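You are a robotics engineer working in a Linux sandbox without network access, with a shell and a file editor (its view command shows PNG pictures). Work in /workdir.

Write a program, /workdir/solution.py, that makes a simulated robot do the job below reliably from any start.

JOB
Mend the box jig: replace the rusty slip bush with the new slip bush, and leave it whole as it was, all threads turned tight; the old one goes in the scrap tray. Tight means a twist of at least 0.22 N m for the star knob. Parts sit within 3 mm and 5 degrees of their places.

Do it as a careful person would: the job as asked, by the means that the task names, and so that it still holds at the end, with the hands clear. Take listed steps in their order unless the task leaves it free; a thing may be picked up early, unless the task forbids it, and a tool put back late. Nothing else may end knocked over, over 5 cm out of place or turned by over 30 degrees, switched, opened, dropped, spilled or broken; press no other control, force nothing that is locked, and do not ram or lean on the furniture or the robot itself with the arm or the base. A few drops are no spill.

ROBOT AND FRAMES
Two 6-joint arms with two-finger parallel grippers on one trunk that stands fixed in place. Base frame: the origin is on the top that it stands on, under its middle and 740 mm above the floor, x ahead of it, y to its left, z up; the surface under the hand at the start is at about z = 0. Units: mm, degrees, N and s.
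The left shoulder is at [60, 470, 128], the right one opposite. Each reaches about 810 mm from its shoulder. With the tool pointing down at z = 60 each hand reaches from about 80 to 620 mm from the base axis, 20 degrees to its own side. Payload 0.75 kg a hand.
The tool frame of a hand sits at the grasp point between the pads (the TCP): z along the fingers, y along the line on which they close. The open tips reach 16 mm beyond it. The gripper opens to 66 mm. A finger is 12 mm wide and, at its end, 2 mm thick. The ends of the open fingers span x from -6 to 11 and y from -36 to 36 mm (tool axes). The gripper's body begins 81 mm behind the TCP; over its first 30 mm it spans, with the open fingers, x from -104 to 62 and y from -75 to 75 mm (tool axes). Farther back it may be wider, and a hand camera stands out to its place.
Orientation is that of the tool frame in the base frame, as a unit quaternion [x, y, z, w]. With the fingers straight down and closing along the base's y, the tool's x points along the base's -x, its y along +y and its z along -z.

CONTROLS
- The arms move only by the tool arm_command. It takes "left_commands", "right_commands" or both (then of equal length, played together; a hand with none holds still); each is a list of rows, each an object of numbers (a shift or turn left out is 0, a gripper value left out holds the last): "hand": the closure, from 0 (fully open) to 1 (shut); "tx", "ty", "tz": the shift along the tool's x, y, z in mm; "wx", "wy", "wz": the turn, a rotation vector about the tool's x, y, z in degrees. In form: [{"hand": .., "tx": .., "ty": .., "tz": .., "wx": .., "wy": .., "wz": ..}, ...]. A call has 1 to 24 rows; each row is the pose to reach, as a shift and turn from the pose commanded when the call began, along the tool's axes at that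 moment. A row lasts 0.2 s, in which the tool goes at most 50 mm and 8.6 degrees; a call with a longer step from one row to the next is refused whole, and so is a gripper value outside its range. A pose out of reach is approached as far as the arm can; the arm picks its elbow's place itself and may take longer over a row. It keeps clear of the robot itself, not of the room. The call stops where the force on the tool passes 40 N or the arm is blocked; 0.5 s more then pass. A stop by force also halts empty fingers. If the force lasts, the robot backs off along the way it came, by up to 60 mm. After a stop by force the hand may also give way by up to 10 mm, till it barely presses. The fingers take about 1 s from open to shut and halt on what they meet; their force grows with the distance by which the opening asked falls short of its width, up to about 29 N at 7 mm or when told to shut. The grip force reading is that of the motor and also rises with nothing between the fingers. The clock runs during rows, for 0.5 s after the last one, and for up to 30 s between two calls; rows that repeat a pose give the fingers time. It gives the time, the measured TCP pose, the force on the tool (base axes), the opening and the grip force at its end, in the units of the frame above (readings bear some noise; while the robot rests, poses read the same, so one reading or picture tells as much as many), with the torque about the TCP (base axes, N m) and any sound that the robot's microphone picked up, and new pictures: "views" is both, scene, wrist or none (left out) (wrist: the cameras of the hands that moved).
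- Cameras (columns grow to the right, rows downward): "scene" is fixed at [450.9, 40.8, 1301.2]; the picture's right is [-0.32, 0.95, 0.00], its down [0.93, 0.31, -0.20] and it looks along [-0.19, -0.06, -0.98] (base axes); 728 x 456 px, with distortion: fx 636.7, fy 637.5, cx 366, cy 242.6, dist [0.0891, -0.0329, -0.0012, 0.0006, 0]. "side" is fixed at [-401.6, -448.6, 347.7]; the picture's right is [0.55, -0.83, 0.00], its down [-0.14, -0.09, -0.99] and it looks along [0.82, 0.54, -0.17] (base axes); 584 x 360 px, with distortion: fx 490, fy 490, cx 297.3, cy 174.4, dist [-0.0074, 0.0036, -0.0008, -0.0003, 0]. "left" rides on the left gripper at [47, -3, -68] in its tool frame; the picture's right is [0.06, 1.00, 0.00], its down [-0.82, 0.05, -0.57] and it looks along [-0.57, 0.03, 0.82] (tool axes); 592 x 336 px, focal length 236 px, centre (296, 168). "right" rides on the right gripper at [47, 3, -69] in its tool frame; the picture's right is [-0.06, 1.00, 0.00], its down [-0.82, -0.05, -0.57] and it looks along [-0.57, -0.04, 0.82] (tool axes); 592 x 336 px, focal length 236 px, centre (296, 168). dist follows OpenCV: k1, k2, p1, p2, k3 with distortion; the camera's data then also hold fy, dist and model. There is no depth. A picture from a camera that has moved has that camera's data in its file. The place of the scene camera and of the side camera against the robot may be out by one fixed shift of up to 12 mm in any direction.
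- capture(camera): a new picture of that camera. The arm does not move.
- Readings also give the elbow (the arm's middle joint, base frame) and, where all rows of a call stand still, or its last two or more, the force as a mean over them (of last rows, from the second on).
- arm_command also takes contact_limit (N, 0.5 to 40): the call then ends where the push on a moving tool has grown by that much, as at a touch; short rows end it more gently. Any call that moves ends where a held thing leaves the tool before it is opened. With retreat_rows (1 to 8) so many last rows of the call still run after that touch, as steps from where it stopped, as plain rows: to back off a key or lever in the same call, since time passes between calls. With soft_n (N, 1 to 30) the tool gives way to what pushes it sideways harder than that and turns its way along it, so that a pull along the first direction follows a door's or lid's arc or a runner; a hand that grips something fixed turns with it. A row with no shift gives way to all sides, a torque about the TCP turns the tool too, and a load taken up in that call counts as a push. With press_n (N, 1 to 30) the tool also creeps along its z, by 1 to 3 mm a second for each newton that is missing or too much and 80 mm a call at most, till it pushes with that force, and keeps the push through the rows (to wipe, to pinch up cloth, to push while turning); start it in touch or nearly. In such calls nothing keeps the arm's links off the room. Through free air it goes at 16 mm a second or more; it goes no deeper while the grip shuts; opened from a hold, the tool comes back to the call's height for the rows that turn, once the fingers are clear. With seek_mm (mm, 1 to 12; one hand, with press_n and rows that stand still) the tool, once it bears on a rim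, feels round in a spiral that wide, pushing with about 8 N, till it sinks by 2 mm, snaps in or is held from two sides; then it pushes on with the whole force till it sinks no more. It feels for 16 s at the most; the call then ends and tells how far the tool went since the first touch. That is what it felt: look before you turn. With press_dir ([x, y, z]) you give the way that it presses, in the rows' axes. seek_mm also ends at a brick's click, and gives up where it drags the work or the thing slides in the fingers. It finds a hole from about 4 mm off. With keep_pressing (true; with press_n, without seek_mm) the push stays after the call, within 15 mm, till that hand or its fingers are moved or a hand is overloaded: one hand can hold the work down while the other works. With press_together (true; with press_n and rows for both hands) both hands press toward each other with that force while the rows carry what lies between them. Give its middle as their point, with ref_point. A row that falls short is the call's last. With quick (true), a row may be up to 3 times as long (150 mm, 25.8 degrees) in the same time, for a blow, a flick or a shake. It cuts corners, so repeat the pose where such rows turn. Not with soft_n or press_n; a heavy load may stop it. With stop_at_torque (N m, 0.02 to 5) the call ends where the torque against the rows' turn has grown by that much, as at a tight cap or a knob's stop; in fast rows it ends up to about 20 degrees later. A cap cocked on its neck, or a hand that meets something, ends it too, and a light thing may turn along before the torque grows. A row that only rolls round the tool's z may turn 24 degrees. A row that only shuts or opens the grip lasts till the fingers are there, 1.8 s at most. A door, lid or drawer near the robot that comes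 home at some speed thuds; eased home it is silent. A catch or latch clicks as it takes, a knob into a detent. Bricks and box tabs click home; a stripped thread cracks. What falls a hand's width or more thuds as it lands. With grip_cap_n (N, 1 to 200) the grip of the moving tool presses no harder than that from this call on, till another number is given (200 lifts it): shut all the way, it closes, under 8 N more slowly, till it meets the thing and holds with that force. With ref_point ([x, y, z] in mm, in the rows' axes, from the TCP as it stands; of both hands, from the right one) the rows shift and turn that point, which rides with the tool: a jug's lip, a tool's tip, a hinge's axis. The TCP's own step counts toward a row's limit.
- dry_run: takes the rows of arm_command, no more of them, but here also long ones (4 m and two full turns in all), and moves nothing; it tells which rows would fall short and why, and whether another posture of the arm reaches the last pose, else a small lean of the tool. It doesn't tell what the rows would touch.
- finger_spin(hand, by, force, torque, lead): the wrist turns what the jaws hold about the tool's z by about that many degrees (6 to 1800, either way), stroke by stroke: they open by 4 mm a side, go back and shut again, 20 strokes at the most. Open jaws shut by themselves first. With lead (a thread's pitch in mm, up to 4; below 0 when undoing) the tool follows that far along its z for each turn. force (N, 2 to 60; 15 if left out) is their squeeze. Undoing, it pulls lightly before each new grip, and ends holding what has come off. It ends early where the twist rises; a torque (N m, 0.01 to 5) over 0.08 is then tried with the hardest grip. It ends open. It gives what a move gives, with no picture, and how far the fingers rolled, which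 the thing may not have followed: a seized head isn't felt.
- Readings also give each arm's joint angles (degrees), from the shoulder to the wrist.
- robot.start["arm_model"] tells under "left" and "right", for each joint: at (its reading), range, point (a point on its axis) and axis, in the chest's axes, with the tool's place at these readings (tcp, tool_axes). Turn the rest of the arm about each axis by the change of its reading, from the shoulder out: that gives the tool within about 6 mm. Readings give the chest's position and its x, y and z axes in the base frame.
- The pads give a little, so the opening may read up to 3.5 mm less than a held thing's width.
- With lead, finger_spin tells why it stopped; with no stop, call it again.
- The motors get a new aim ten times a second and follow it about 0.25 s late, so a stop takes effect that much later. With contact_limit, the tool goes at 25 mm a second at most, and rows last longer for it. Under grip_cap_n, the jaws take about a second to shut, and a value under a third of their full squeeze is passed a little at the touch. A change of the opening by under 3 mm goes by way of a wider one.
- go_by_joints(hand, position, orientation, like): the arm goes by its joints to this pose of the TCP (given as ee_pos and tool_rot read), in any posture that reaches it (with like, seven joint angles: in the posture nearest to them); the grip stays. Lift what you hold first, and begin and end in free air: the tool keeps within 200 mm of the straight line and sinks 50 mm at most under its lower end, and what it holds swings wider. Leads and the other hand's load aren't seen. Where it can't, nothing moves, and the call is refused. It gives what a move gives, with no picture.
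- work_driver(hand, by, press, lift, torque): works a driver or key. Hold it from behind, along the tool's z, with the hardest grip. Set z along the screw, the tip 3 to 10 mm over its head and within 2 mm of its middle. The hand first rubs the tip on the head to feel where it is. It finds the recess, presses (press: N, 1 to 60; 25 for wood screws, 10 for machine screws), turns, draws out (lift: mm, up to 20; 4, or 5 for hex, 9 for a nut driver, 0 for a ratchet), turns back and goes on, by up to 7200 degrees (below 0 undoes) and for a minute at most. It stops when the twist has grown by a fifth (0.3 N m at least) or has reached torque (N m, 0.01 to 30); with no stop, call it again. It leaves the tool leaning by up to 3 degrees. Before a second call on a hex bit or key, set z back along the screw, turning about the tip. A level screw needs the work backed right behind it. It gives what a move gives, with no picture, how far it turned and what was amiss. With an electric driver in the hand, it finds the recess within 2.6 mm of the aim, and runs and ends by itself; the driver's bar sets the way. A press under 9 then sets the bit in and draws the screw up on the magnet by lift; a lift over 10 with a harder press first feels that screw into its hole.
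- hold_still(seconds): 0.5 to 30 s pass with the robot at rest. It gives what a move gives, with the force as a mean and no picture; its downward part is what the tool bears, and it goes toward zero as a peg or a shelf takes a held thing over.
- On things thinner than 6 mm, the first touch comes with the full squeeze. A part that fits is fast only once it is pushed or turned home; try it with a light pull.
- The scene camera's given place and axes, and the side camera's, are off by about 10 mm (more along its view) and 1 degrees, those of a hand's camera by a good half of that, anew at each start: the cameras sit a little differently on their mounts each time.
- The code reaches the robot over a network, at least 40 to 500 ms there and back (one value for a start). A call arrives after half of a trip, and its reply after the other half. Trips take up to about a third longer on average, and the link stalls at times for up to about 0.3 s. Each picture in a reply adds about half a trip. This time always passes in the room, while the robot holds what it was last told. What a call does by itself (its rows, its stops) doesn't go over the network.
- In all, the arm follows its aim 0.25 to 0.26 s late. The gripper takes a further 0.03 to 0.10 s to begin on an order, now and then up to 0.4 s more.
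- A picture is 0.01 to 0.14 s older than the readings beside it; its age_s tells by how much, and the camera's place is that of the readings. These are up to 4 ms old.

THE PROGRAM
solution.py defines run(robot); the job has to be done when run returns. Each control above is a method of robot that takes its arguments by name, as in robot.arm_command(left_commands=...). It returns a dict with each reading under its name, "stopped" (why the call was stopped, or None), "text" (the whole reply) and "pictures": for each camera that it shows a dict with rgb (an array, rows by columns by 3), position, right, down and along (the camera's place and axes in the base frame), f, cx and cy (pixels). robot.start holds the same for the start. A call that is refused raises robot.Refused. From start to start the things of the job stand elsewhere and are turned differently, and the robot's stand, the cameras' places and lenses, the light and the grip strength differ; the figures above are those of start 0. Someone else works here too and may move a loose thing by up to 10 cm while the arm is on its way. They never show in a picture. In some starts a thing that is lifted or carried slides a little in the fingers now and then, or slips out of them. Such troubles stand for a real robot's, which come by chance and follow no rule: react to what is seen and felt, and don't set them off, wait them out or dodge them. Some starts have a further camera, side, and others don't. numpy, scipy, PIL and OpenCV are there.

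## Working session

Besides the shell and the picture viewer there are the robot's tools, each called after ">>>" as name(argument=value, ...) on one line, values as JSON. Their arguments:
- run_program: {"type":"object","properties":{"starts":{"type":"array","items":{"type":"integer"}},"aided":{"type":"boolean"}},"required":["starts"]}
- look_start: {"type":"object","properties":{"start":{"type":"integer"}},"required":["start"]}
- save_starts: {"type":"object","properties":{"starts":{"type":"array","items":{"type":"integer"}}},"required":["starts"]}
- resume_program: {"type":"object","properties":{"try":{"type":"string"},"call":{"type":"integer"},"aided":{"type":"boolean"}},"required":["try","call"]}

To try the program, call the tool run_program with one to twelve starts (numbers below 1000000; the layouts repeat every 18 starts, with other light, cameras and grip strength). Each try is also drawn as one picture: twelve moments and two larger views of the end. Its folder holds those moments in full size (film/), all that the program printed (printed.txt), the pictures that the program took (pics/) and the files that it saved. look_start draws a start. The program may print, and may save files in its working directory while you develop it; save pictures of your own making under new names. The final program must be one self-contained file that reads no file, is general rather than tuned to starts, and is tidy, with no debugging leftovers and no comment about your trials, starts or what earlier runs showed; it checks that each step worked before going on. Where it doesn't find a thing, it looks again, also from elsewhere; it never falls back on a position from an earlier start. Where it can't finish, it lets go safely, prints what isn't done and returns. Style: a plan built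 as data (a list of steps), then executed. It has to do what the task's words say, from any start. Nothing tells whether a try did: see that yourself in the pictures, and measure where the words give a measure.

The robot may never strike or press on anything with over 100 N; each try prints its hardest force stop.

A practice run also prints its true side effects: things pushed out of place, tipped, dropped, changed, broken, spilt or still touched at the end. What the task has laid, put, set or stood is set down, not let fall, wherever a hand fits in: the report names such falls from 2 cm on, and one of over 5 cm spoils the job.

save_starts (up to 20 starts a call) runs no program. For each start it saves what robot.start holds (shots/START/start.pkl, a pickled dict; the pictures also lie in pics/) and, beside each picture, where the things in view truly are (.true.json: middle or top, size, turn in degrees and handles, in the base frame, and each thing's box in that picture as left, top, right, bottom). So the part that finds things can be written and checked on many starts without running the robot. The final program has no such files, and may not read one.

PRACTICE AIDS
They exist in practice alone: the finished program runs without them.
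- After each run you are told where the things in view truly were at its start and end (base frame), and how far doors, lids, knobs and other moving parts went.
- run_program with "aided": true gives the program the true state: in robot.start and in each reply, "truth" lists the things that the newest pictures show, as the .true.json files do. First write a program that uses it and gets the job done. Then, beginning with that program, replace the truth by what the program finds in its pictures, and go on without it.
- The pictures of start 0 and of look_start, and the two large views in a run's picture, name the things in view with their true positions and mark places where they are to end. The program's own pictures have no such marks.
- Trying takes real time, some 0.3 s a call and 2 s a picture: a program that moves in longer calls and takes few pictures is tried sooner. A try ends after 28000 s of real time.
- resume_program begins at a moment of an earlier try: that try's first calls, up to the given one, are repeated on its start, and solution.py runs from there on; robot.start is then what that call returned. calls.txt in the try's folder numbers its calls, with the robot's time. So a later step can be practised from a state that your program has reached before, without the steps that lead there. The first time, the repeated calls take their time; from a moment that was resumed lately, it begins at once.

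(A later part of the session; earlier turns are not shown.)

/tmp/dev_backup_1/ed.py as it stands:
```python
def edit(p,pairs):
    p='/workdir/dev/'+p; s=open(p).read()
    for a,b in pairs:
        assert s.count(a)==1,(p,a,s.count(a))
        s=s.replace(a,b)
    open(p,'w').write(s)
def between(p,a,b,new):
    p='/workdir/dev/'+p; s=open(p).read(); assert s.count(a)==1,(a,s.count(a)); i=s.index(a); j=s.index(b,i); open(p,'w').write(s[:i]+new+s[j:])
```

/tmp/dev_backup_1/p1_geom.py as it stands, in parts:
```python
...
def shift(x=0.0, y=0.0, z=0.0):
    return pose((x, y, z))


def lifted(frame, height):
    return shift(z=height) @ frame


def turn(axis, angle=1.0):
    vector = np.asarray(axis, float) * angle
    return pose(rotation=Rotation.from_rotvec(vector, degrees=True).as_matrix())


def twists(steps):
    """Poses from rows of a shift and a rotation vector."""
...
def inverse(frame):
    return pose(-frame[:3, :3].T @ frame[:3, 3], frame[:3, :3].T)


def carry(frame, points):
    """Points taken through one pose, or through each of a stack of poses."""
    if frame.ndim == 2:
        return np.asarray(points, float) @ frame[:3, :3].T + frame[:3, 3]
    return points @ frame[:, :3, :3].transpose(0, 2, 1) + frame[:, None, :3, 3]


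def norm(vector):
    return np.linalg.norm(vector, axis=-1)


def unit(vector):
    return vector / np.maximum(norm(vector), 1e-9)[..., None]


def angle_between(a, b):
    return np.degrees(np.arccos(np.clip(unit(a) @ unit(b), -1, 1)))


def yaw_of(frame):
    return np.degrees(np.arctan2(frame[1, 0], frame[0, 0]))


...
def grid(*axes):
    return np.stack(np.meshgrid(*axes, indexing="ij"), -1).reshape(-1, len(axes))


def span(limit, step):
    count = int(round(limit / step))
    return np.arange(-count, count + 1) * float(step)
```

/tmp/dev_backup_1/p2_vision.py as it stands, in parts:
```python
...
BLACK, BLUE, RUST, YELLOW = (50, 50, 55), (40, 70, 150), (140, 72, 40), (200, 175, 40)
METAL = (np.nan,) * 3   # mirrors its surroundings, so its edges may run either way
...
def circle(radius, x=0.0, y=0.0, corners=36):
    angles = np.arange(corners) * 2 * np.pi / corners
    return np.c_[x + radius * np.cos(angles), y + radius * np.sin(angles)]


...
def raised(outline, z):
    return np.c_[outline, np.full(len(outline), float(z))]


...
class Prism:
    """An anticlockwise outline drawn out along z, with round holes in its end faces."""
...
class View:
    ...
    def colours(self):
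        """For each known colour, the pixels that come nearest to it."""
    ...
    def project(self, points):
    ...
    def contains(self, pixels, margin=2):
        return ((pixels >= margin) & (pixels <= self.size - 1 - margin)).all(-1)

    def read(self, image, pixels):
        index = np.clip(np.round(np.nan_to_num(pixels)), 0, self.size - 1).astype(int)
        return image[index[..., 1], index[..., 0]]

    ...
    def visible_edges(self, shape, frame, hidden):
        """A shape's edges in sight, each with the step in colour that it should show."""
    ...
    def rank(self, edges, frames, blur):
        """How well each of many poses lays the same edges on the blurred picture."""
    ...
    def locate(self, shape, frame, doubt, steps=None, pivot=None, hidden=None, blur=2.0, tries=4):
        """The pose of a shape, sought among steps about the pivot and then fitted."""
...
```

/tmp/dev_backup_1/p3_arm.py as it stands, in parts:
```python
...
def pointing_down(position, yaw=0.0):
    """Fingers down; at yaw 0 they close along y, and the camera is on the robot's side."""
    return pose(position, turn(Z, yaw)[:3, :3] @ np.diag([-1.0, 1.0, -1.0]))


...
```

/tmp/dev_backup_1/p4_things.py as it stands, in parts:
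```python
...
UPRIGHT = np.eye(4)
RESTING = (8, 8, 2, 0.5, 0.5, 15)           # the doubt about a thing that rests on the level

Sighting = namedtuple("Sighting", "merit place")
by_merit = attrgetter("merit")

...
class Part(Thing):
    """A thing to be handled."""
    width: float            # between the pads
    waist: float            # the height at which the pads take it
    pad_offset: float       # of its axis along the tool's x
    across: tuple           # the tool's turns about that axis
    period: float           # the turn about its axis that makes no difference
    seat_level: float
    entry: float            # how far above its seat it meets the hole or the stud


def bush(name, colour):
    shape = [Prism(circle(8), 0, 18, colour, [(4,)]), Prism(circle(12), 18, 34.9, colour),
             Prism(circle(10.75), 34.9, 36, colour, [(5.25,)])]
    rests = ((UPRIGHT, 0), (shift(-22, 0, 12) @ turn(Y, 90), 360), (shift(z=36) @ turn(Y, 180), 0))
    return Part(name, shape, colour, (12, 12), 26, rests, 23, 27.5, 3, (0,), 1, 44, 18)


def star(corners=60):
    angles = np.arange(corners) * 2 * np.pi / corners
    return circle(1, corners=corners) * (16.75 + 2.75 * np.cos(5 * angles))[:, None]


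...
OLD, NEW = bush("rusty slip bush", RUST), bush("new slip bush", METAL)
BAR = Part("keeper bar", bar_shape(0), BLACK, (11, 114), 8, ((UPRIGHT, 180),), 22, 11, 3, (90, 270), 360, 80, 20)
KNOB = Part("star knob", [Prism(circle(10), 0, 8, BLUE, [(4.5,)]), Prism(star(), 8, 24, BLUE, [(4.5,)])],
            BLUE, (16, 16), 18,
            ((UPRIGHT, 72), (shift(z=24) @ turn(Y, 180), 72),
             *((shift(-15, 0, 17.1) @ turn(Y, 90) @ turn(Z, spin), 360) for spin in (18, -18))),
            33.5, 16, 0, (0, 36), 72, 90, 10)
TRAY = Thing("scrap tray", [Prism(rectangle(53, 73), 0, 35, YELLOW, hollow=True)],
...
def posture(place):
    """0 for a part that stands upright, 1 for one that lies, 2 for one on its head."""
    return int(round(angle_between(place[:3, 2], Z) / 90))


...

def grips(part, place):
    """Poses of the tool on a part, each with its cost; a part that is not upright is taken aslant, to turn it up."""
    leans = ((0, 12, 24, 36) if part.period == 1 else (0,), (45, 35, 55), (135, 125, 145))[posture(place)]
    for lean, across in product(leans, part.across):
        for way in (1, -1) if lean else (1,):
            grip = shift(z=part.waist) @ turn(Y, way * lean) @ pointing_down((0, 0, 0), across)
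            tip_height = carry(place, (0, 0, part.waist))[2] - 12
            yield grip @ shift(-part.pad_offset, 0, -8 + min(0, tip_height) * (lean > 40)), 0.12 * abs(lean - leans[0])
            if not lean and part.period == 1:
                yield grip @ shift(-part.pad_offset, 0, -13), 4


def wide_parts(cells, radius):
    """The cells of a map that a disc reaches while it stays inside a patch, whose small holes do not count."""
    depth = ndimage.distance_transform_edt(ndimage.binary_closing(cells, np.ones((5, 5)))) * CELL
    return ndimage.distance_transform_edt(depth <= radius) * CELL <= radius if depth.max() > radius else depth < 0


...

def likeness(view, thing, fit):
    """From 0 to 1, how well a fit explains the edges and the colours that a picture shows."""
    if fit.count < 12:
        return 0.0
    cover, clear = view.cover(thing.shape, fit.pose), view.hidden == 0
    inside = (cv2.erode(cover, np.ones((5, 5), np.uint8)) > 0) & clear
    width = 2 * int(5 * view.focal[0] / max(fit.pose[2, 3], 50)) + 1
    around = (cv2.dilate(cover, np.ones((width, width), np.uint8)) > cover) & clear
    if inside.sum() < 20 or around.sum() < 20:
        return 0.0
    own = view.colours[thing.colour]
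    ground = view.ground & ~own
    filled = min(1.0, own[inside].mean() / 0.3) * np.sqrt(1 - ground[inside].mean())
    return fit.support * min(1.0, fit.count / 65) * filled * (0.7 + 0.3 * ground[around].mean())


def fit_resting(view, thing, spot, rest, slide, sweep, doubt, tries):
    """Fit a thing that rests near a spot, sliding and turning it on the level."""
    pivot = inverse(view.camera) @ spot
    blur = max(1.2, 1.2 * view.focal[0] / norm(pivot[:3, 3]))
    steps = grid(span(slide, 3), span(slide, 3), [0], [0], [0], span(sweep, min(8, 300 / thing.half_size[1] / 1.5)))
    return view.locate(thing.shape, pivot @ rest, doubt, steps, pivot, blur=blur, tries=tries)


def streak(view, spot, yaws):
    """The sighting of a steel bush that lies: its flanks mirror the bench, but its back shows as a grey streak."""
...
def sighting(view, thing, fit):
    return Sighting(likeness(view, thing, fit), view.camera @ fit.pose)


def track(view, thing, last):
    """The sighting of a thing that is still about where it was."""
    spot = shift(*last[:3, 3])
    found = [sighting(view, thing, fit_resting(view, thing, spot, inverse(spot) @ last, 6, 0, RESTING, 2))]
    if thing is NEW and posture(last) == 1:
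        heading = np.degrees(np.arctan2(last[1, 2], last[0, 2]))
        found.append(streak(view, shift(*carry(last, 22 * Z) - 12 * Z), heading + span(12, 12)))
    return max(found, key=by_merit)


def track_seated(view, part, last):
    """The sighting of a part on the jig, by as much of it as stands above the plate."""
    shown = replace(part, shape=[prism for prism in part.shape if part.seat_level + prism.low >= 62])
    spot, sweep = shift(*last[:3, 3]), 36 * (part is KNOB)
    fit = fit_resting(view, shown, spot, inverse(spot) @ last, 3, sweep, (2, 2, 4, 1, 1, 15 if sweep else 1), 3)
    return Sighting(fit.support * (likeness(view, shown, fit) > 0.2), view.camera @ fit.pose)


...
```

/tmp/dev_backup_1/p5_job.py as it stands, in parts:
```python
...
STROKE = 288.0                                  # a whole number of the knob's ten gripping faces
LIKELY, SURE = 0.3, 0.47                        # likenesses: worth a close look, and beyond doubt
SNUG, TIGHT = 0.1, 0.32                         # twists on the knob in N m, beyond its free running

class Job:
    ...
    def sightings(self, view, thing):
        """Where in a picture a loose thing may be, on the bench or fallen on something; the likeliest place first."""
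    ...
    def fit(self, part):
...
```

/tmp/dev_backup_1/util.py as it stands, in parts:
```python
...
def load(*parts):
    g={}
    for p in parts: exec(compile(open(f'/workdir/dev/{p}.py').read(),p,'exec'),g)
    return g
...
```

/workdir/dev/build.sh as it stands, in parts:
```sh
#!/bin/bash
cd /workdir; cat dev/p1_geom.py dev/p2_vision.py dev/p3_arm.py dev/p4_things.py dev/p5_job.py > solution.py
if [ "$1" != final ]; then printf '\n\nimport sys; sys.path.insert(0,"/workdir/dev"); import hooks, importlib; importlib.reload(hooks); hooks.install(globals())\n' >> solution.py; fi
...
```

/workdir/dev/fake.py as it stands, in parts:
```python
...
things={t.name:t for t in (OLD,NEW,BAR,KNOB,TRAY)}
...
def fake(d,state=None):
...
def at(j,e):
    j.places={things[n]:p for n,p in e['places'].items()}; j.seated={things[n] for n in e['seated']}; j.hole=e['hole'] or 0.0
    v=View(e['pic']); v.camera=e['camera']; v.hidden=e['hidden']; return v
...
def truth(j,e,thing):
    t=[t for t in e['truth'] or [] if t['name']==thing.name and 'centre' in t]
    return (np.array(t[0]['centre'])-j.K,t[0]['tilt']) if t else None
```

```bash
cd /workdir/dev; python - <<'E'
from ed import *
edit('p4_things.py',[
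('''[Prism(circle(10), 0, 8, BLUE, [(4.5,)]), Prism(star(), 8, 24, BLUE, [(4.5,)])]''','''[Prism(circle(9.7), 0, 6, METAL, [(4.3,)]), Prism(star(), 6, 24, BLUE, [(4.3,)])]'''),
('''RESTING = (8, 8, 2, 0.5, 0.5, 15)           # the doubt about a thing that rests on the level
''','''RESTING = (8, 8, 2, 0.5, 0.5, 15)           # the doubt about a thing that rests on the level
TUMBLED = (8, 8, 12, 15, 15, 15)            # and about one that rests anyhow
LIKELY, SURE = 0.3, 0.47                    # likenesses: worth a close look, and beyond doubt
'''),
('''    entry: float            # how far above its seat it meets the hole or the stud
''','''    entry: float            # how far above its seat it meets the hole or the stud
    leeway: float           # how far the tool may lean from its axis when it is fitted

    @property
    def middle(self):
        return Z * self.shape[-1].high / 2
'''),
("(0,), 1, 44, 18)","(0,), 1, 44, 18, 36)"),
("(90, 270), 360, 80, 20)","(90, 270), 360, 80, 20, 0)"),
("(0, 36), 72, 90, 10)","(0, 36), 72, 90, 10, 0)"),
('''    return fit.support * min(1.0, fit.count / 65) * filled''','''    if thing is KNOB and not knob_face_agrees(view, fit.pose):
        filled *= 0.4
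    return fit.support * min(1.0, fit.count / 65) * filled'''),
('''def likeness(view, thing, fit):''','''def knob_face_agrees(view, frame):
    """Tells whether the knob's end face has its colour: blue on top, and steel below."""
    facing = unit(inverse(frame)[:3, 3] - KNOB.middle)[2]
    ring = view.project(carry(frame, raised(circle(7.2), 24 * (facing > 0))))
    return abs(facing) < 0.35 or (view.read(view.colours[BLUE], ring).mean() > 0.6) == (facing > 0)


def likeness(view, thing, fit):'''),
])
between('p4_things.py','def grips(part, place):','def wide_parts(','''def grips(part, place, target, leeway):
    """Poses of the tool on a part, with their costs; they lean about half way from its posture to the target's."""
    halfway = 45 * (posture(place) + posture(target))
    turns = part.across + (18, 54) * (part is KNOB and posture(place) == 1)
    for offset, across, way in product(sorted(span(leeway, 12), key=abs), turns, (1, -1) if halfway % 180 else (1,)):
        grip = shift(z=part.waist) @ turn(Z, across) @ turn(Y, way * (halfway + offset)) @ pointing_down((0, 0, 0))
        yield grip @ shift(-part.pad_offset, 0, -12 if posture(place) == 2 else -8), 0.12 * abs(offset)
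        if halfway == offset == 0 and part is not BAR:
            yield grip @ shift(-part.pad_offset, 0, -13), 4


def tumbles(part):
    """Turns that cover the ways in which a fallen part may have come to rest."""
    if part is BAR:
        return [turn(X, pitch) @ turn(Y, roll) for pitch, roll in grid(span(30, 10), np.arange(-60, 91, 30))]
    return [turn(Z, yaw) @ turn(Y, tilt) @ turn(Z, spin) for tilt in range(0, 181, 30)
            for yaw in np.linspace(0, 360, int(1 + 11.5 * np.sin(np.radians(tilt))), endpoint=False)
            for spin in range(0, part.period, 24)]


''')
between('p4_things.py','def track(view, thing, last):','def track_seated(','''def tumbled(view, part, spot):
    """The sighting of a part that is near a spot, turned anyhow."""
    centre = inverse(view.camera) @ lifted(spot, min(15, part.level))
    blur = max(1.2, 1.5 * view.focal[0] / norm(centre[:3, 3]))
    pivots = centre @ twists(grid(span(9, 3), span(9, 3), [0], [0], [0], span(6, 3) if part is BAR else [0]))
    ranked = []
    for rest in tumbles(part):
        rest = rest @ shift(*-part.middle)
        edges = view.visible_edges(part.shape, centre @ rest, np.zeros_like(view.hidden))
        if len(edges.points) > 12:
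            scores = view.rank(edges, pivots @ rest, blur)
            ranked.append((scores.max(), pivots[scores.argmax()], rest))
    fits = [view.locate(part.shape, pivot @ rest, TUMBLED, None, pivot)
            for _, pivot, rest in sorted(ranked, key=lambda entry: -entry[0])[:10]]
    return max((sighting(view, part, fit) for fit in fits), key=by_merit, default=Sighting(0.0, spot))


def rather(plain, unusual):
    """The plain sighting, unless the unusual one is clearly better."""
    return unusual if unusual.merit > plain.merit + 0.08 else plain


def track(view, thing, last):
    """The sighting of a thing that is still about where it was."""
    spot = shift(*carry(last, Z * thing.level / 2))
    best = rather(*(sighting(view, thing, fit_resting(view, thing, spot, inverse(spot) @ last, 6, 0, doubt, 2))
                    for doubt in (RESTING, TUMBLED)))
    if thing is NEW and posture(last) == 1:
        heading = np.degrees(np.arctan2(last[1, 2], last[0, 2]))
        return max(best, streak(view, shift(*carry(last, 22 * Z) - 12 * Z), heading + span(12, 12)), key=by_merit)
    return best


''')
edit('p5_job.py',[("LIKELY, SURE = 0.3, 0.47                        # likenesses: worth a close look, and beyond doubt\n","")])
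E
cat > t11.py <<'E'
# offline: level search vs tumbled on all pictures that show a loose part
from fake import *
from multiprocessing import Pool
def one(a):
    d,name=a; th=things[name]; j=fake(d); out=[]; L=pickle.load(open(d+'/log.pkl','rb')); seen={}
    for i,e in enumerate(L):
        t=truth(j,e,th)
        if t is None or name in e['seated'] or (e['hold'] and e['hold'][0]==name) or e['mount'] is None or i<3: continue
        v=at(j,e); c=carry(j.jig,t[0]); px=v.project(carry(inverse(v.camera),c)); dist=norm(c-v.camera[:3,3])
        if not v.contains(px,25) or v.read(v.hidden,px) or dist>300: continue
        usual=t[1]<3 and t[0][2]<20
        key=tuple(np.round(t[0]/8))
        if seen.get(key,0)>=(1 if usual else 3): continue
        seen[key]=seen.get(key,0)+1
        j.lost_at=None; t0=time.process_time(); S=j.sightings(v,th); t1=time.process_time()
        def desc(s):
            m=carry(s.place,th.middle)-c
            return f'{s.merit:.2f} err {m.round(0)} tilt {angle_between(s.place[:3,2],Z):.0f}'
        near=[s for s in S if norm(carry(s.place,th.middle)-c)<45]
        tb=tumbled(v,th,shift(*(c-(0,0,15)+unit(c-v.camera[:3,3])*8))@turn(Z,yaw_of(near[0].place) if near and th is BAR else 0)); t2=time.process_time()
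        out.append(f"{d[-11:]} {i} {name[:4]} true {t[0]} {t[1]} d {dist:.0f} | level {desc(S[0]) if S else None} | tumb {desc(tb)} | {t1-t0:.1f} {t2-t1:.1f}")
    return out
if __name__=='__main__':
    cv2.setNumThreads(1)
    with Pool(2) as p:
        for r in p.imap(one,[(d,n) for n in sys.argv[2:] for d in sorted(glob.glob('/workdir/runs/'+sys.argv[1]))]):
            for l in r: print(l,flush=True)
E
python t11.py '017_*' 'star knob' 'rusty slip bush'
```

```text
017_start19 16 star true [-123.   57.   12.] 180 d 181 | level 0.72 err [ 1. -1. -1.] tilt 180 | tumb 0.72 err [ 1. -1. -2.] tilt 177 | 1.2 0.8
017_start19 17 star true [-123.   57.   12.] 180 d 154 | level 0.70 err [-1. -0.  0.] tilt 180 | tumb 0.61 err [-1. -1. -0.] tilt 179 | 1.4 0.8
017_start19 18 star true [-123.   57.   12.] 180 d 116 | level 0.65 err [-0. -1.  1.] tilt 180 | tumb 0.48 err [-1. -4. -6.] tilt 175 | 1.7 0.8
017_start19 21 star true [-118.  108.   12.] 180 d 136 | level 0.65 err [-1. -0.  1.] tilt 180 | tumb 0.56 err [-3. -4. -8.] tilt 175 | 1.5 0.8
017_start19 28 star true [-223.   93.   12.] 180 d 147 | level 0.57 err [-1.  0.  1.] tilt 180 | tumb 0.38 err [-11.  -1.  -9.] tilt 178 | 1.1 0.7
017_start23 12 star true [-131.  -55.   12.] 0 d 279 | level 0.97 err [-1. -1. -0.] tilt 0 | tumb 0.98 err [-1. -1. -0.] tilt 2 | 1.2 0.7
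017_start23 18 star true [-118.  -84.   12.] 0 d 143 | level 0.87 err [0. 1. 1.] tilt 0 | tumb 0.87 err [0. 1. 1.] tilt 1 | 1.1 0.8
017_start24 14 star true [-80. 166.  12.] 0 d 288 | level 0.84 err [-0.  2. -0.] tilt 0 | tumb 0.85 err [-0.  2. -0.] tilt 2 | 1.8 0.7
017_start24 20 star true [-122.   38.   12.] 0 d 122 | level 0.82 err [-0.  1. -1.] tilt 0 | tumb 0.82 err [-0.  1. -1.] tilt 0 | 1.4 0.8
017_start27 12 star true [  0. -60. 102.] 0 d 180 | level 0.50 err [-1. -0.  1.] tilt 0 | tumb 0.61 err [ 2.  1. -2.] tilt 12 | 2.4 0.8
017_start27 13 star true [  0. -60. 102.] 0 d 165 | level 0.49 err [-0.  0.  1.] tilt 0 | tumb 0.64 err [ 2. -0. -2.] tilt 8 | 2.6 0.8
017_start27 14 star true [  0. -60. 102.] 0 d 145 | level 0.57 err [ 1.  0. -1.] tilt 0 | tumb 0.59 err [ 1.  1. -1.] tilt 2 | 2.6 0.8
017_start27 18 star true [-118. -151.   12.] 0 d 126 | level 0.87 err [-0.  1.  0.] tilt 0 | tumb 0.87 err [-0.  1.  0.] tilt 0 | 1.2 0.9
017_start28 12 star true [-54. -41.  24.] 0 d 255 | level 0.81 err [  2.  -1. -11.] tilt 0 | tumb 0.81 err [ 1. -1. -4.] tilt 3 | 1.8 0.8
017_start28 13 star true [-54. -41.  24.] 0 d 157 | level 0.80 err [-0. -1. -1.] tilt 0 | tumb 0.83 err [ 4. -2.  2.] tilt 22 | 1.8 0.9
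017_start28 14 star true [-54. -41.  24.] 0 d 149 | level 0.80 err [-1. -0. -1.] tilt 0 | tumb 0.78 err [-1. -0. -1.] tilt 0 | 2.0 0.8
017_start28 18 star true [-117.  -84.   12.] 0 d 131 | level 0.87 err [-0.  1.  1.] tilt 0 | tumb 0.87 err [-0.  2.  1.] tilt 1 | 1.3 0.9
017_start28 22 star true [-121. -135.   12.] 0 d 298 | level 0.95 err [-1. -0.  1.] tilt 0 | tumb 0.97 err [-1. -1.  1.] tilt 2 | 1.4 0.8
017_start29 12 star true [-125.  -86.   12.] 0 d 278 | level 0.95 err [-1.  1.  1.] tilt 0 | tumb 0.99 err [-1.  1.  2.] tilt 2 | 1.5 0.8
017_start29 18 star true [-160.  -98.   12.] 0 d 141 | level 0.89 err [-2.  0.  1.] tilt 0 | tumb 0.89 err [-2.  0.  1.] tilt 1 | 1.2 0.8
017_start30 13 star true [-131. -167.   12.] 0 d 168 | level 0.92 err [-0. -0.  1.] tilt 0 | tumb 0.92 err [-0. -0.  2.] tilt 1 | 1.2 0.8
017_start30 14 star true [-175. -116.   12.] 0 d 186 | level 0.88 err [-1.  0.  0.] tilt 0 | tumb 0.88 err [-1.  1. -0.] tilt 1 | 1.1 0.9
017_start30 19 star true [-160.  -79.   12.] 0 d 134 | level 0.89 err [-0. -0.  1.] tilt 0 | tumb 0.91 err [-0. -0.  1.] tilt 1 | 1.4 0.8
017_start31 13 star true [-130.  -46.   12.] 0 d 268 | level 0.63 err [-0.  5.  4.] tilt 180 | tumb 0.64 err [-1.  4.  5.] tilt 179 | 1.4 0.7
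017_start31 18 star true [-110. -149.   12.] 0 d 149 | level 0.89 err [ 0. -2.  2.] tilt 0 | tumb 0.89 err [ 0. -2.  2.] tilt 1 | 1.1 0.8
017_start32 15 star true [-288.   26.   17.] 90 d 269 | level 0.73 err [ 0. -3. -1.] tilt 90 | tumb 0.75 err [ 0. -4. -1.] tilt 92 | 1.0 0.7
017_start32 18 star true [-288.   26.   17.] 90 d 266 | level 0.76 err [-0. -4. -1.] tilt 90 | tumb 0.76 err [-0. -4. -2.] tilt 91 | 1.2 0.8
017_start32 20 star true [-288.   26.   17.] 90 d 264 | level 0.77 err [-0. -4. -1.] tilt 90 | tumb 0.78 err [-0. -5. -1.] tilt 91 | 1.0 0.8
017_start33 13 star true [-111.   26.   15.] 32 d 299 | level 0.38 err [-0. -7.  2.] tilt 90 | tumb 0.59 err [ 5. 16. -9.] tilt 142 | 1.2 0.8
017_start33 32 star true [-111.   27.   15.] 33 d 297 | level 0.38 err [ 4. -7.  1.] tilt 90 | tumb 0.57 err [  6.  20. -12.] tilt 140 | 1.2 0.8
017_start33 49 star true [-111.   27.   15.] 33 d 298 | level 0.38 err [ 6. -8.  2.] tilt 90 | tumb 0.54 err [ 1.  7. -4.] tilt 33 | 1.3 0.7
017_start34 12 star true [  1. -31. 102.] 20 d 188 | level 0.20 err [ 11.   3. -28.] tilt 0 | tumb 0.46 err [-0. -1. -2.] tilt 22 | 2.5 0.7
017_start34 13 star true [  1. -31. 102.] 20 d 210 | level 0.32 err [ 68. 221. -90.] tilt 180 | tumb 0.53 err [-1.  1. -1.] tilt 28 | 4.4 0.7
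017_start34 14 star true [  1. -31. 102.] 20 d 143 | level 0.16 err [ 42.   5. -75.] tilt 90 | tumb 0.49 err [-0. -1. -1.] tilt 22 | 2.4 0.7
017_start35 12 star true [-50. -27.  24.] 0 d 262 | level 0.74 err [-1.  0. -2.] tilt 0 | tumb 0.83 err [-1.  0.  0.] tilt 4 | 1.7 0.7
017_start35 13 star true [-50. -27.  24.] 0 d 172 | level 0.75 err [ 0. -0. -2.] tilt 0 | tumb 0.75 err [ 0. -0. -2.] tilt 1 | 1.8 0.8
017_start35 14 star true [-50. -27.  24.] 0 d 261 | level 0.76 err [  0.   1. -10.] tilt 0 | tumb 0.76 err [-0.  1. -0.] tilt 4 | 1.9 0.7
017_start35 17 star true [-29.  25.  24.] 0 d 177 | level 0.24 err [-10. -10.   3.] tilt 90 | tumb 0.35 err [-7. -1. -5.] tilt 91 | 1.1 0.8
017_start35 18 star true [-29.  25.  24.] 0 d 193 | level 0.41 err [ 1. -1. -3.] tilt 0 | tumb 0.40 err [-10.  -1.   4.] tilt 83 | 1.1 0.8
017_start35 20 star true [-29.  25.  24.] 0 d 295 | level 0.58 err [ 0.  1. -3.] tilt 0 | tumb 0.56 err [ 2.  2. -7.] tilt 2 | 1.3 0.7
017_start23 31 rust true [-190.   97.   12.] 90 d 243 | level 0.86 err [1. 2. 0.] tilt 90 | tumb 0.71 err [ 1. -3. -6.] tilt 90 | 1.0 0.4
017_start23 33 rust true [-190.   97.   12.] 90 d 243 | level 0.85 err [ 1. -1. -0.] tilt 90 | tumb 0.69 err [ 2. -6. -6.] tilt 90 | 1.3 0.4
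017_start23 35 rust true [-190.   97.   12.] 90 d 241 | level 0.85 err [ 2. -1.  0.] tilt 90 | tumb 0.84 err [ 2. -4. -3.] tilt 90 | 1.1 0.4
017_start24 33 rust true [-3. 72. 92.] 90 d 184 | level 0.26 err [  4.   2. -17.] tilt 90 | tumb 0.46 err [0. 1. 2.] tilt 90 | 0.9 0.4
017_start24 34 rust true [-3. 72. 92.] 90 d 151 | level 0.19 err [  0.  20. -15.] tilt 90 | tumb 0.51 err [-0.  1.  0.] tilt 93 | 1.7 0.4
017_start24 36 rust true [-3. 72. 92.] 90 d 192 | level 0.32 err [  2.   4. -14.] tilt 90 | tumb 0.56 err [ 0.  1. -1.] tilt 89 | 1.2 0.4
017_start28 34 rust true [-85.  69.  12.] 90 d 168 | level 0.46 err [-1. -0.  2.] tilt 90 | tumb 0.21 err [12.  7. -9.] tilt 148 | 1.6 0.4
017_start28 35 rust true [-85.  69.  12.] 90 d 259 | level 0.60 err [-1. -1.  1.] tilt 90 | tumb 0.26 err [-11.   0.   1.] tilt 110 | 1.3 0.4
017_start28 36 rust true [-85.  69.  12.] 90 d 170 | level 0.52 err [-0.  0.  1.] tilt 90 | tumb 0.22 err [ 4. -4. -2.] tilt 92 | 0.8 0.4
017_start29 30 rust true [-80.  40.  12.] 90 d 184 | level 0.45 err [4. 1. 2.] tilt 90 | tumb 0.41 err [ 6. 10. -9.] tilt 70 | 0.7 0.4
017_start29 34 rust true [-80.  40.  12.] 90 d 288 | level 0.40 err [4. 1. 0.] tilt 90 | tumb 0.43 err [ 4.  7. -7.] tilt 70 | 2.0 0.4
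017_start29 35 rust true [-80.  40.  12.] 90 d 187 | level 0.31 err [-4. -1.  1.] tilt 90 | tumb 0.32 err [ 17. -13. -19.] tilt 87 | 0.7 0.4
017_start30 33 rust true [-100.   13.   12.] 90 d 181 | level 0.42 err [ 1.  1. -1.] tilt 90 | tumb 0.43 err [ 1.  1. -1.] tilt 90 | 0.8 0.4
017_start30 36 rust true [-100.   13.   12.] 90 d 280 | level 0.59 err [ 1. -0. -0.] tilt 90 | tumb 0.60 err [ 1. -0.  1.] tilt 87 | 0.9 0.4
017_start30 37 rust true [-100.   13.   12.] 90 d 286 | level 0.51 err [-0.  1.  1.] tilt 90 | tumb 0.65 err [-0.  1.  2.] tilt 87 | 0.9 0.4
017_start31 31 rust true [ 86. -37.  12.] 90 d 192 | level 0.62 err [ 1.  0. -1.] tilt 90 | tumb 0.64 err [0. 1. 0.] tilt 87 | 1.2 0.4
017_start31 32 rust true [ 86. -37.  12.] 90 d 284 | level 0.80 err [ 0. -0. -0.] tilt 90 | tumb 0.77 err [ 0. -0. -1.] tilt 89 | 1.2 0.4
017_start31 33 rust true [ 86. -37.  12.] 90 d 197 | level 0.55 err [ 1. -0. -1.] tilt 90 | tumb 0.64 err [ 1. -1. -1.] tilt 87 | 1.2 0.4
```

```bash
cd /workdir/dev; ls; wc -l p*.py; cat build.sh; cat p1_geom.py
```

```text
__pycache__
base0.py
brief.sh
build.sh
c1.py
c2.py
c3.py
c4.py
c5.py
crop_new.py
e1.py
e2.py
e3.py
e4.py
e5.py
e6.py
ed.py
fake.py
fing0.py
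fing1.py
hooks.py
kin.py
lay.py
m1.py
m2.py
mos.py
p1_geom.py
p2_vision.py
p3_arm.py
p4_things.py
p5_job.py
showlog.py
t1.py
t10.py
t11.py
t2.py
t3.py
t4.py
t5.py
t6.py
t7.py
t8.py
t9.py
util.py
w1.py
x1.py
xdrop.py
zoom.py
  104 p1_geom.py
  280 p2_vision.py
  309 p3_arm.py
  389 p4_things.py
  648 p5_job.py
 1730 total
#!/bin/bash
cd /workdir; cat dev/p1_geom.py dev/p2_vision.py dev/p3_arm.py dev/p4_things.py dev/p5_job.py > solution.py
if [ "$1" != final ]; then printf '\n\nimport sys; sys.path.insert(0,"/workdir/dev"); import hooks, importlib; importlib.reload(hooks); hooks.install(globals())\n' >> solution.py; fi
if [ -n "$2" ]; then cat dev/$2 >> solution.py; fi
python -m py_compile solution.py && echo built
"""Mend the box jig: change its rusty slip bush for the new one."""
from collections import namedtuple
from dataclasses import dataclass, replace
from functools import cached_property
from itertools import product
from operator import attrgetter

import cv2
import numpy as np
from scipy import ndimage
from scipy.sparse.csgraph import dijkstra
from scipy.spatial.transform import Rotation

# ---------------------------------------------------------------- geometry
# Poses are 4 x 4 matrices; lengths are in mm and angles in degrees.

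X, Y, Z = np.eye(3)


def pose(position=(0, 0, 0), rotation=np.eye(3)):
    out = np.eye(4)
    out[:3, :3], out[:3, 3] = rotation, position
    return out


def shift(x=0.0, y=0.0, z=0.0):
    return pose((x, y, z))


def lifted(frame, height):
    return shift(z=height) @ frame


def turn(axis, angle=1.0):
    vector = np.asarray(axis, float) * angle
    return pose(rotation=Rotation.from_rotvec(vector, degrees=True).as_matrix())


def twists(steps):
    """Poses from rows of a shift and a rotation vector."""
    steps = np.atleast_2d(np.array(steps, float))
    out = np.tile(np.eye(4), (len(steps), 1, 1))
    out[:, :3, :3] = Rotation.from_rotvec(steps[:, 3:], degrees=True).as_matrix()
    out[:, :3, 3] = steps[:, :3]
    return out


def twist(step):
    return twists(step)[0]


def untwist(frame):
    return np.r_[frame[:3, 3], Rotation.from_matrix(frame[:3, :3]).as_rotvec(degrees=True)]


def inverse(frame):
    return pose(-frame[:3, :3].T @ frame[:3, 3], frame[:3, :3].T)


def carry(frame, points):
    """Points taken through one pose, or through each of a stack of poses."""
    if frame.ndim == 2:
        return np.asarray(points, float) @ frame[:3, :3].T + frame[:3, 3]
    return points @ frame[:, :3, :3].transpose(0, 2, 1) + frame[:, None, :3, 3]


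def norm(vector):
    return np.linalg.norm(vector, axis=-1)


def unit(vector):
    return vector / np.maximum(norm(vector), 1e-9)[..., None]


def angle_between(a, b):
    return np.degrees(np.arccos(np.clip(unit(a) @ unit(b), -1, 1)))


def yaw_of(frame):
    return np.degrees(np.arctan2(frame[1, 0], frame[0, 0]))


def wrapped(angle, period=360.0):
    return (angle + period / 2) % period - period / 2


def gap(goal, frame):
    """Shift and turn, in the outer axes, that take a pose to the goal."""
    rotation = Rotation.from_matrix(goal[:3, :3] @ frame[:3, :3].T)
    return np.r_[goal[:3, 3] - frame[:3, 3], rotation.as_rotvec(degrees=True)]


def moved(frame, step):
    """The pose shifted, and turned about its own origin, in the outer axes."""
    return pose(frame[:3, 3] + step[:3], turn(step[3:])[:3, :3] @ frame[:3, :3])


def grid(*axes):
    return np.stack(np.meshgrid(*axes, indexing="ij"), -1).reshape(-1, len(axes))


def span(limit, step):
    count = int(round(limit / step))
    return np.arange(-count, count + 1) * float(step)
```

```bash
cd /workdir/dev; cat p2_vision.py
```

```text
# ---------------------------------------------------------------- shapes

WOOD, RED, GREY = (205, 170, 130), (165, 70, 65), (130, 135, 150)
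BLACK, BLUE, RUST, YELLOW = (50, 50, 55), (40, 70, 150), (140, 72, 40), (200, 175, 40)
METAL = (np.nan,) * 3   # mirrors its surroundings, so its edges may run either way

CELL = 3.0              # the bench is mapped in square cells
CELLS = grid(np.arange(-120, 660, CELL), np.arange(-720, 520, CELL))
PLAN_SIZE = tuple(len(np.unique(axis)) for axis in CELLS.T)

Edges = namedtuple("Edges", "points tangents tones")
Fit = namedtuple("Fit", "pose support count firmness", defaults=(0.0, 0, None))


def circle(radius, x=0.0, y=0.0, corners=36):
    angles = np.arange(corners) * 2 * np.pi / corners
    return np.c_[x + radius * np.cos(angles), y + radius * np.sin(angles)]


def rectangle(half_x, half_y, x=0.0, y=0.0):
    return np.array([(1, -1), (1, 1), (-1, 1), (-1, -1)]) * (half_x, half_y) + (x, y)


def raised(outline, z):
    return np.c_[outline, np.full(len(outline), float(z))]


def along_outline(outline, spacing=3.0):
    """Points along a closed outline, with the direction and the number of their side."""
    sides = np.roll(outline, -1, 0) - outline
    counts = np.maximum(1, np.round(norm(sides) / spacing)).astype(int)
    index = np.repeat(np.arange(len(outline)), counts)
    share = np.concatenate([(np.arange(n) + 0.5) / n for n in counts])
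    return outline[index] + sides[index] * share[:, None], unit(sides)[index], index


class Prism:
    """An anticlockwise outline drawn out along z, with round holes in its end faces."""

    def __init__(self, outline, low, high, colour, holes=(), traced=True, hollow=False):
        self.outline, self.low, self.high = np.asarray(outline, float), low, high
        self.colour, self.traced, self.hollow = colour, traced, hollow
        self.rim, self.rim_way, self.rim_side = along_outline(self.outline)
        self.holes = [along_outline(circle(*hole, corners=24)[::-1]) for hole in holes]
        sides = np.roll(self.outline, -1, 0) - self.outline
        self.normals = np.c_[sides[:, 1], -sides[:, 0]]

    def remoteness(self, eye):
        return (abs(np.clip(eye[2], self.low, self.high) - eye[2]),
                norm(self.outline.mean(0) - eye[:2]))

    def edges(self, eye):
        """The edges that face the eye, as (points, tangents, kind), the solid on their left."""
        facing = ((eye[:2] - self.outline) * self.normals).sum(1) > 0
        seen = facing[self.rim_side]
        found = []
        for z, face_seen, way in ((self.high, eye[2] > self.high, 1), (self.low, eye[2] < self.low, -1)):
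            rim, tangents = raised(self.rim, z), way * raised(self.rim_way, 0)
            if not face_seen:
                found.append((rim[seen], -tangents[seen], "outline"))
                continue
            found.append((rim[~seen], tangents[~seen], "outline"))
            if not self.hollow:
                found.append((rim[seen], tangents[seen], "crease"))
            found += [(raised(p, z), way * raised(t, 0), "hole") for p, t, _ in self.holes]
        heights = np.arange(self.low + 1.5, self.high - 1, 2.0)
        for corner in np.flatnonzero(facing != np.roll(facing, 1)):
            points = np.c_[np.tile(self.outline[corner], (len(heights), 1)), heights]
            found.append((points, np.tile(-Z if facing[corner] else Z, (len(heights), 1)), "outline"))
        return found

    @cached_property
    def surface(self):
        """Points that are spread over the walls and the upper face."""
        middle = self.outline.mean(0)
        rings = np.linspace(0, 1, int(norm(self.rim - middle).min() / 6) + 2)[:0 if self.hollow else -1]
        levels = np.linspace(self.low, self.high, int((self.high - self.low) / 7) + 2)
        return np.concatenate([raised(self.rim, z) for z in levels]
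                              + [raised(middle + ring * (self.rim[::2] - middle), self.high) for ring in rings])

    def paint(self, canvas, view, frame, value):
        ends = [view.project(carry(frame, raised(self.outline, z))) for z in (self.low, self.high)]
        if not np.isfinite(ends).all():
            return
        low, high = np.round(np.clip(ends, -9000, 9000) * 8).astype(np.int32)
        sides = np.stack([low, np.roll(low, -1, 0), np.roll(high, -1, 0), high], 1)
        for polygon in (low, high, *sides):
            cv2.fillPoly(canvas, [polygon], value, shift=3)


# ---------------------------------------------------------------- pictures

class View:
    """A picture with its lens; fitted poses are in the camera's own frame."""

    def __init__(self, picture):
        self.rgb = picture["rgb"].astype(np.float32)
        self.smooth = cv2.GaussianBlur(self.rgb, (0, 0), 0.6)
        self.size = np.array(self.rgb.shape[1::-1])
        self.focal = np.array([picture["f"], picture.get("fy", picture["f"])])
        self.centre = np.array([picture["cx"], picture["cy"]], float)
        self.distortion = np.asarray(picture.get("dist", np.zeros(5)), float)
        axes = np.array([picture[name] for name in ("right", "down", "along")]).T
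        self.camera = pose(picture["position"], Rotation.from_matrix(axes).as_matrix())
        self.hidden = np.zeros(self.rgb.shape[:2], np.uint8)

    @cached_property
    def colours(self):
        """For each known colour, the pixels that come nearest to it."""
        tints, light = tint(self.smooth), self.smooth[..., 1]
        wood, wood_light = tint(np.array(WOOD)), 160.0
        for _ in range(3):
            near = (norm(tints - wood) < 0.12) & (light > 70)
            if near.mean() > 0.02:
                wood, wood_light = np.median(tints[near], 0), np.median(light[near])
        known = {WOOD: wood, METAL: -0.15 * wood, **{c: tint(np.array(c)) for c in (RED, BLUE, RUST, YELLOW)}}
        nearest = np.argmin([norm(tints - value) for value in known.values()], 0)
        masks = {colour: nearest == number for number, colour in enumerate(known)}
        masks[BLACK] = masks[METAL] & (light < 0.62 * wood_light) | masks[WOOD] & (light < 0.35 * wood_light)
        masks[METAL] &= ~masks[BLACK]
        masks[WOOD] &= ~masks[BLACK]
        return masks

    @cached_property
    def ground(self):
        """The pixels of what parts may lie on: the bench, the jig's base and the tray."""
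        return self.colours[WOOD] | self.colours[RED] | self.colours[YELLOW]

    def project(self, points):
        depth = np.where(points[..., 2:] > 5, points[..., 2:], np.nan)
        flat = points[..., :2] / depth
        if self.distortion.any():
            k1, k2, p1, p2, k3 = self.distortion
            x, y = flat[..., 0], flat[..., 1]
            r2 = np.minimum(x * x + y * y, 1.0)
            radial = 1 + r2 * (k1 + r2 * (k2 + r2 * k3))
            flat = np.stack([x * radial + 2 * p1 * x * y + p2 * (r2 + 2 * x * x),
                             y * radial + 2 * p2 * x * y + p1 * (r2 + 2 * y * y)], -1)
        return flat * self.focal + self.centre

    def plan(self, mask, z):
        """The cells of the bench, at some height, that lie in sight on a mask's pixels."""
        pixels = self.project(carry(inverse(self.camera), raised(CELLS, z)))
        return (self.contains(pixels) & self.read((mask > 0) & (self.hidden == 0), pixels)).reshape(PLAN_SIZE)

    def contains(self, pixels, margin=2):
        return ((pixels >= margin) & (pixels <= self.size - 1 - margin)).all(-1)

    def read(self, image, pixels):
        index = np.clip(np.round(np.nan_to_num(pixels)), 0, self.size - 1).astype(int)
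        return image[index[..., 1], index[..., 0]]

    def sample(self, image, pixels):
        where = np.nan_to_num(pixels, nan=-9.0).astype(np.float32)
        return cv2.remap(image, where, None, cv2.INTER_LINEAR, borderMode=cv2.BORDER_REPLICATE)

    def trace(self, frame, edges):
        """The pixels of edge points, and their normals out of the solid."""
        pixels = self.project(carry(frame, edges.points))
        way = unit(self.project(carry(frame, edges.points + 0.2 * edges.tangents)) - pixels)
        return pixels, np.stack([-way[..., 1], way[..., 0]], -1)

    def cover(self, shape, frame):
        """The pixels that a shape covers."""
        mask = np.zeros_like(self.hidden)
        for prism in shape:
            prism.paint(mask, self, frame, 1)
        return cv2.dilate(mask, np.ones((5, 5), np.uint8))

    def visible_edges(self, shape, frame, hidden):
        """A shape's edges in sight, each with the step in colour that it should show."""
        eye = inverse(frame)[:3, 3]
        order = sorted(shape, key=lambda prism: prism.remoteness(eye), reverse=True)
        labels = np.zeros_like(self.hidden)
        for number, prism in enumerate(order, 1):
            prism.paint(labels, self, frame, number)
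        labels[hidden > 0] = len(order) + 1
        colours = np.array([WOOD] + [prism.colour for prism in order] + [METAL])
        parts = [(np.zeros((0, 3)),) * 3]
        for number, prism in enumerate(order, 1):
            for points, tangents, kind in prism.edges(eye) if prism.traced else ():
                pixels, normals = self.trace(frame, Edges(points, tangents, None))
                inner, outer = (self.read(labels, pixels + way * normals) for way in (-1.5, 2.5))
                beyond = outer < number if kind == "outline" else outer == number
                keep = self.contains(pixels, 3) & (inner == number) & beyond
                tones = unit(colours[number] - colours[outer])
                if kind != "outline":
                    tones[:] = unit(np.ones(3)) if kind == "hole" and prism.colour not in (BLACK, METAL) else 0
                parts.append((points[keep], tangents[keep], np.nan_to_num(tones[keep])))
        return Edges(*(np.concatenate(column) for column in zip(*parts)))

    def find_edges(self, pixels, normals, tones, reach):
        """How far along each normal the best edge lies, and how strong it is."""
        steps = span(reach + 2, 0.5)
        profile = self.sample(self.smooth, pixels[:, None] + steps[:, None] * normals[:, None])
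        strength = contrast(profile[:, :-4] - profile[:, 4:], tones[:, None])
        steps = steps[2:-2]
        middle = strength[:, 1:-1]
        peaks = (middle >= strength[:, :-2]) & (middle >= strength[:, 2:])
        merit = np.sqrt(middle) * peaks * np.exp(-0.5 * (steps[1:-1] / (0.8 * reach)) ** 2)
        best, rows = merit.argmax(1) + 1, np.arange(len(pixels))
        before, peak, after = (strength[rows, best + k] for k in (-1, 0, 1))
        fine = np.clip(0.5 * (after - before) / np.maximum(2 * peak - before - after, 1e-3), -1, 1)
        return steps[best] + 0.5 * fine, np.where(merit.max(1) > 0, peak, 0)

    def fit(self, edges_at, frame, doubt, reaches, pivot=None):
        """Pull a pose onto the picture's edges, within a doubt about the axes of the pivot."""
        pivot = frame if pivot is None else pivot
        rest, step, doubt = inverse(pivot) @ frame, np.zeros(6), np.array(doubt, float)
        for reach in reaches:
            frame = pivot @ twist(step) @ rest
            edges = edges_at(frame)
            if len(edges.points) < 12:
                return Fit(frame)
            pixels, normals = self.trace(frame, edges)
            offsets, strength = self.find_edges(pixels, normals, edges.tones, reach)
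            targets = pixels + offsets[:, None] * normals
            trust = np.clip((strength - 6) / 25, 0, 1)
            for _ in range(4):
                trials = pivot @ twists(step + np.r_[np.zeros((1, 6)), 0.01 * np.eye(6)]) @ rest
                misses = np.nan_to_num(((self.project(carry(trials, edges.points)) - targets) * normals).sum(-1))
                slopes = (misses[1:] - misses[0]) / 0.01
                weights = 2 * trust / (1 + (misses[0] / max(0.35 * reach, 0.6)) ** 2) ** 2
                firmness = (slopes * weights) @ slopes.T + np.diag(doubt ** -2)
                step -= np.linalg.solve(firmness, (slopes * weights) @ misses[0] + step / doubt ** 2)
        agreed = (np.abs(misses[0]) < 1.0) & (strength > 10)
        return Fit(pivot @ twist(step) @ rest, agreed.mean(), int(agreed.sum()), firmness)

    def rank(self, edges, frames, blur):
        """How well each of many poses lays the same edges on the blurred picture."""
        blurred = cv2.GaussianBlur(self.rgb, (0, 0), blur)
        stride = max(1, len(edges.points) // 220)
        edges = Edges(*(column[::stride] for column in edges))
        scores = []
        for batch in np.array_split(frames, len(frames) // 500 + 1):
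            pixels, normals = self.trace(batch, edges)
            inner, outer = (self.sample(blurred, pixels + way * blur * normals) for way in (-1.2, 1.2))
            strength = contrast(inner - outer, edges.tones)
            clear = self.contains(pixels) & (self.read(self.hidden, pixels) == 0)
            scores.append(np.where(clear, strength / (strength + 30), 0.15).mean(1))
        return np.concatenate(scores)

    def locate(self, shape, frame, doubt, steps=None, pivot=None, hidden=None, blur=2.0, tries=4):
        """The pose of a shape, sought among steps about the pivot and then fitted."""
        hidden = self.hidden if hidden is None else hidden

        def edges_at(trial):
            return self.visible_edges(shape, trial, hidden)

        if steps is None:
            return self.fit(edges_at, frame, doubt, (6, 4, 2.5, 1.5, 1.5), pivot)
        pivot = frame if pivot is None else pivot
        pivots = pivot @ twists(steps)
        frames = pivots @ inverse(pivot) @ frame
        edges = self.visible_edges(shape, frame, np.zeros_like(hidden))
        if len(edges.points) < 12:
            return Fit(frame)
        scores = self.rank(edges, frames, blur)
        marks = self.project(carry(frames, edges.points[::len(edges.points) // 8]))
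        fits = []
        for _ in range(tries):
            best = scores.argmax()
            fits.append(self.fit(edges_at, frames[best], doubt, (2.5 * blur, 4, 2.5, 1.5, 1.5), pivots[best]))
            scores[np.nan_to_num(norm(marks - marks[best])).max(1) < 3 * blur] = 0
        return max(fits, key=lambda fit: fit.support * fit.count)


def tint(rgb):
    """Red and blue against green, whatever the brightness."""
    logs = np.log(rgb + 8.0)
    return logs[..., ::2] - logs[..., 1:2]


def contrast(steps, tones):
    """The size of steps in colour, as far as they go the way that is expected."""
    size = norm(steps)
    agreement = np.where(tones.any(-1), np.maximum((steps * tones).sum(-1), 0), 0.7 * size)
    return np.sqrt(size * agreement)
```

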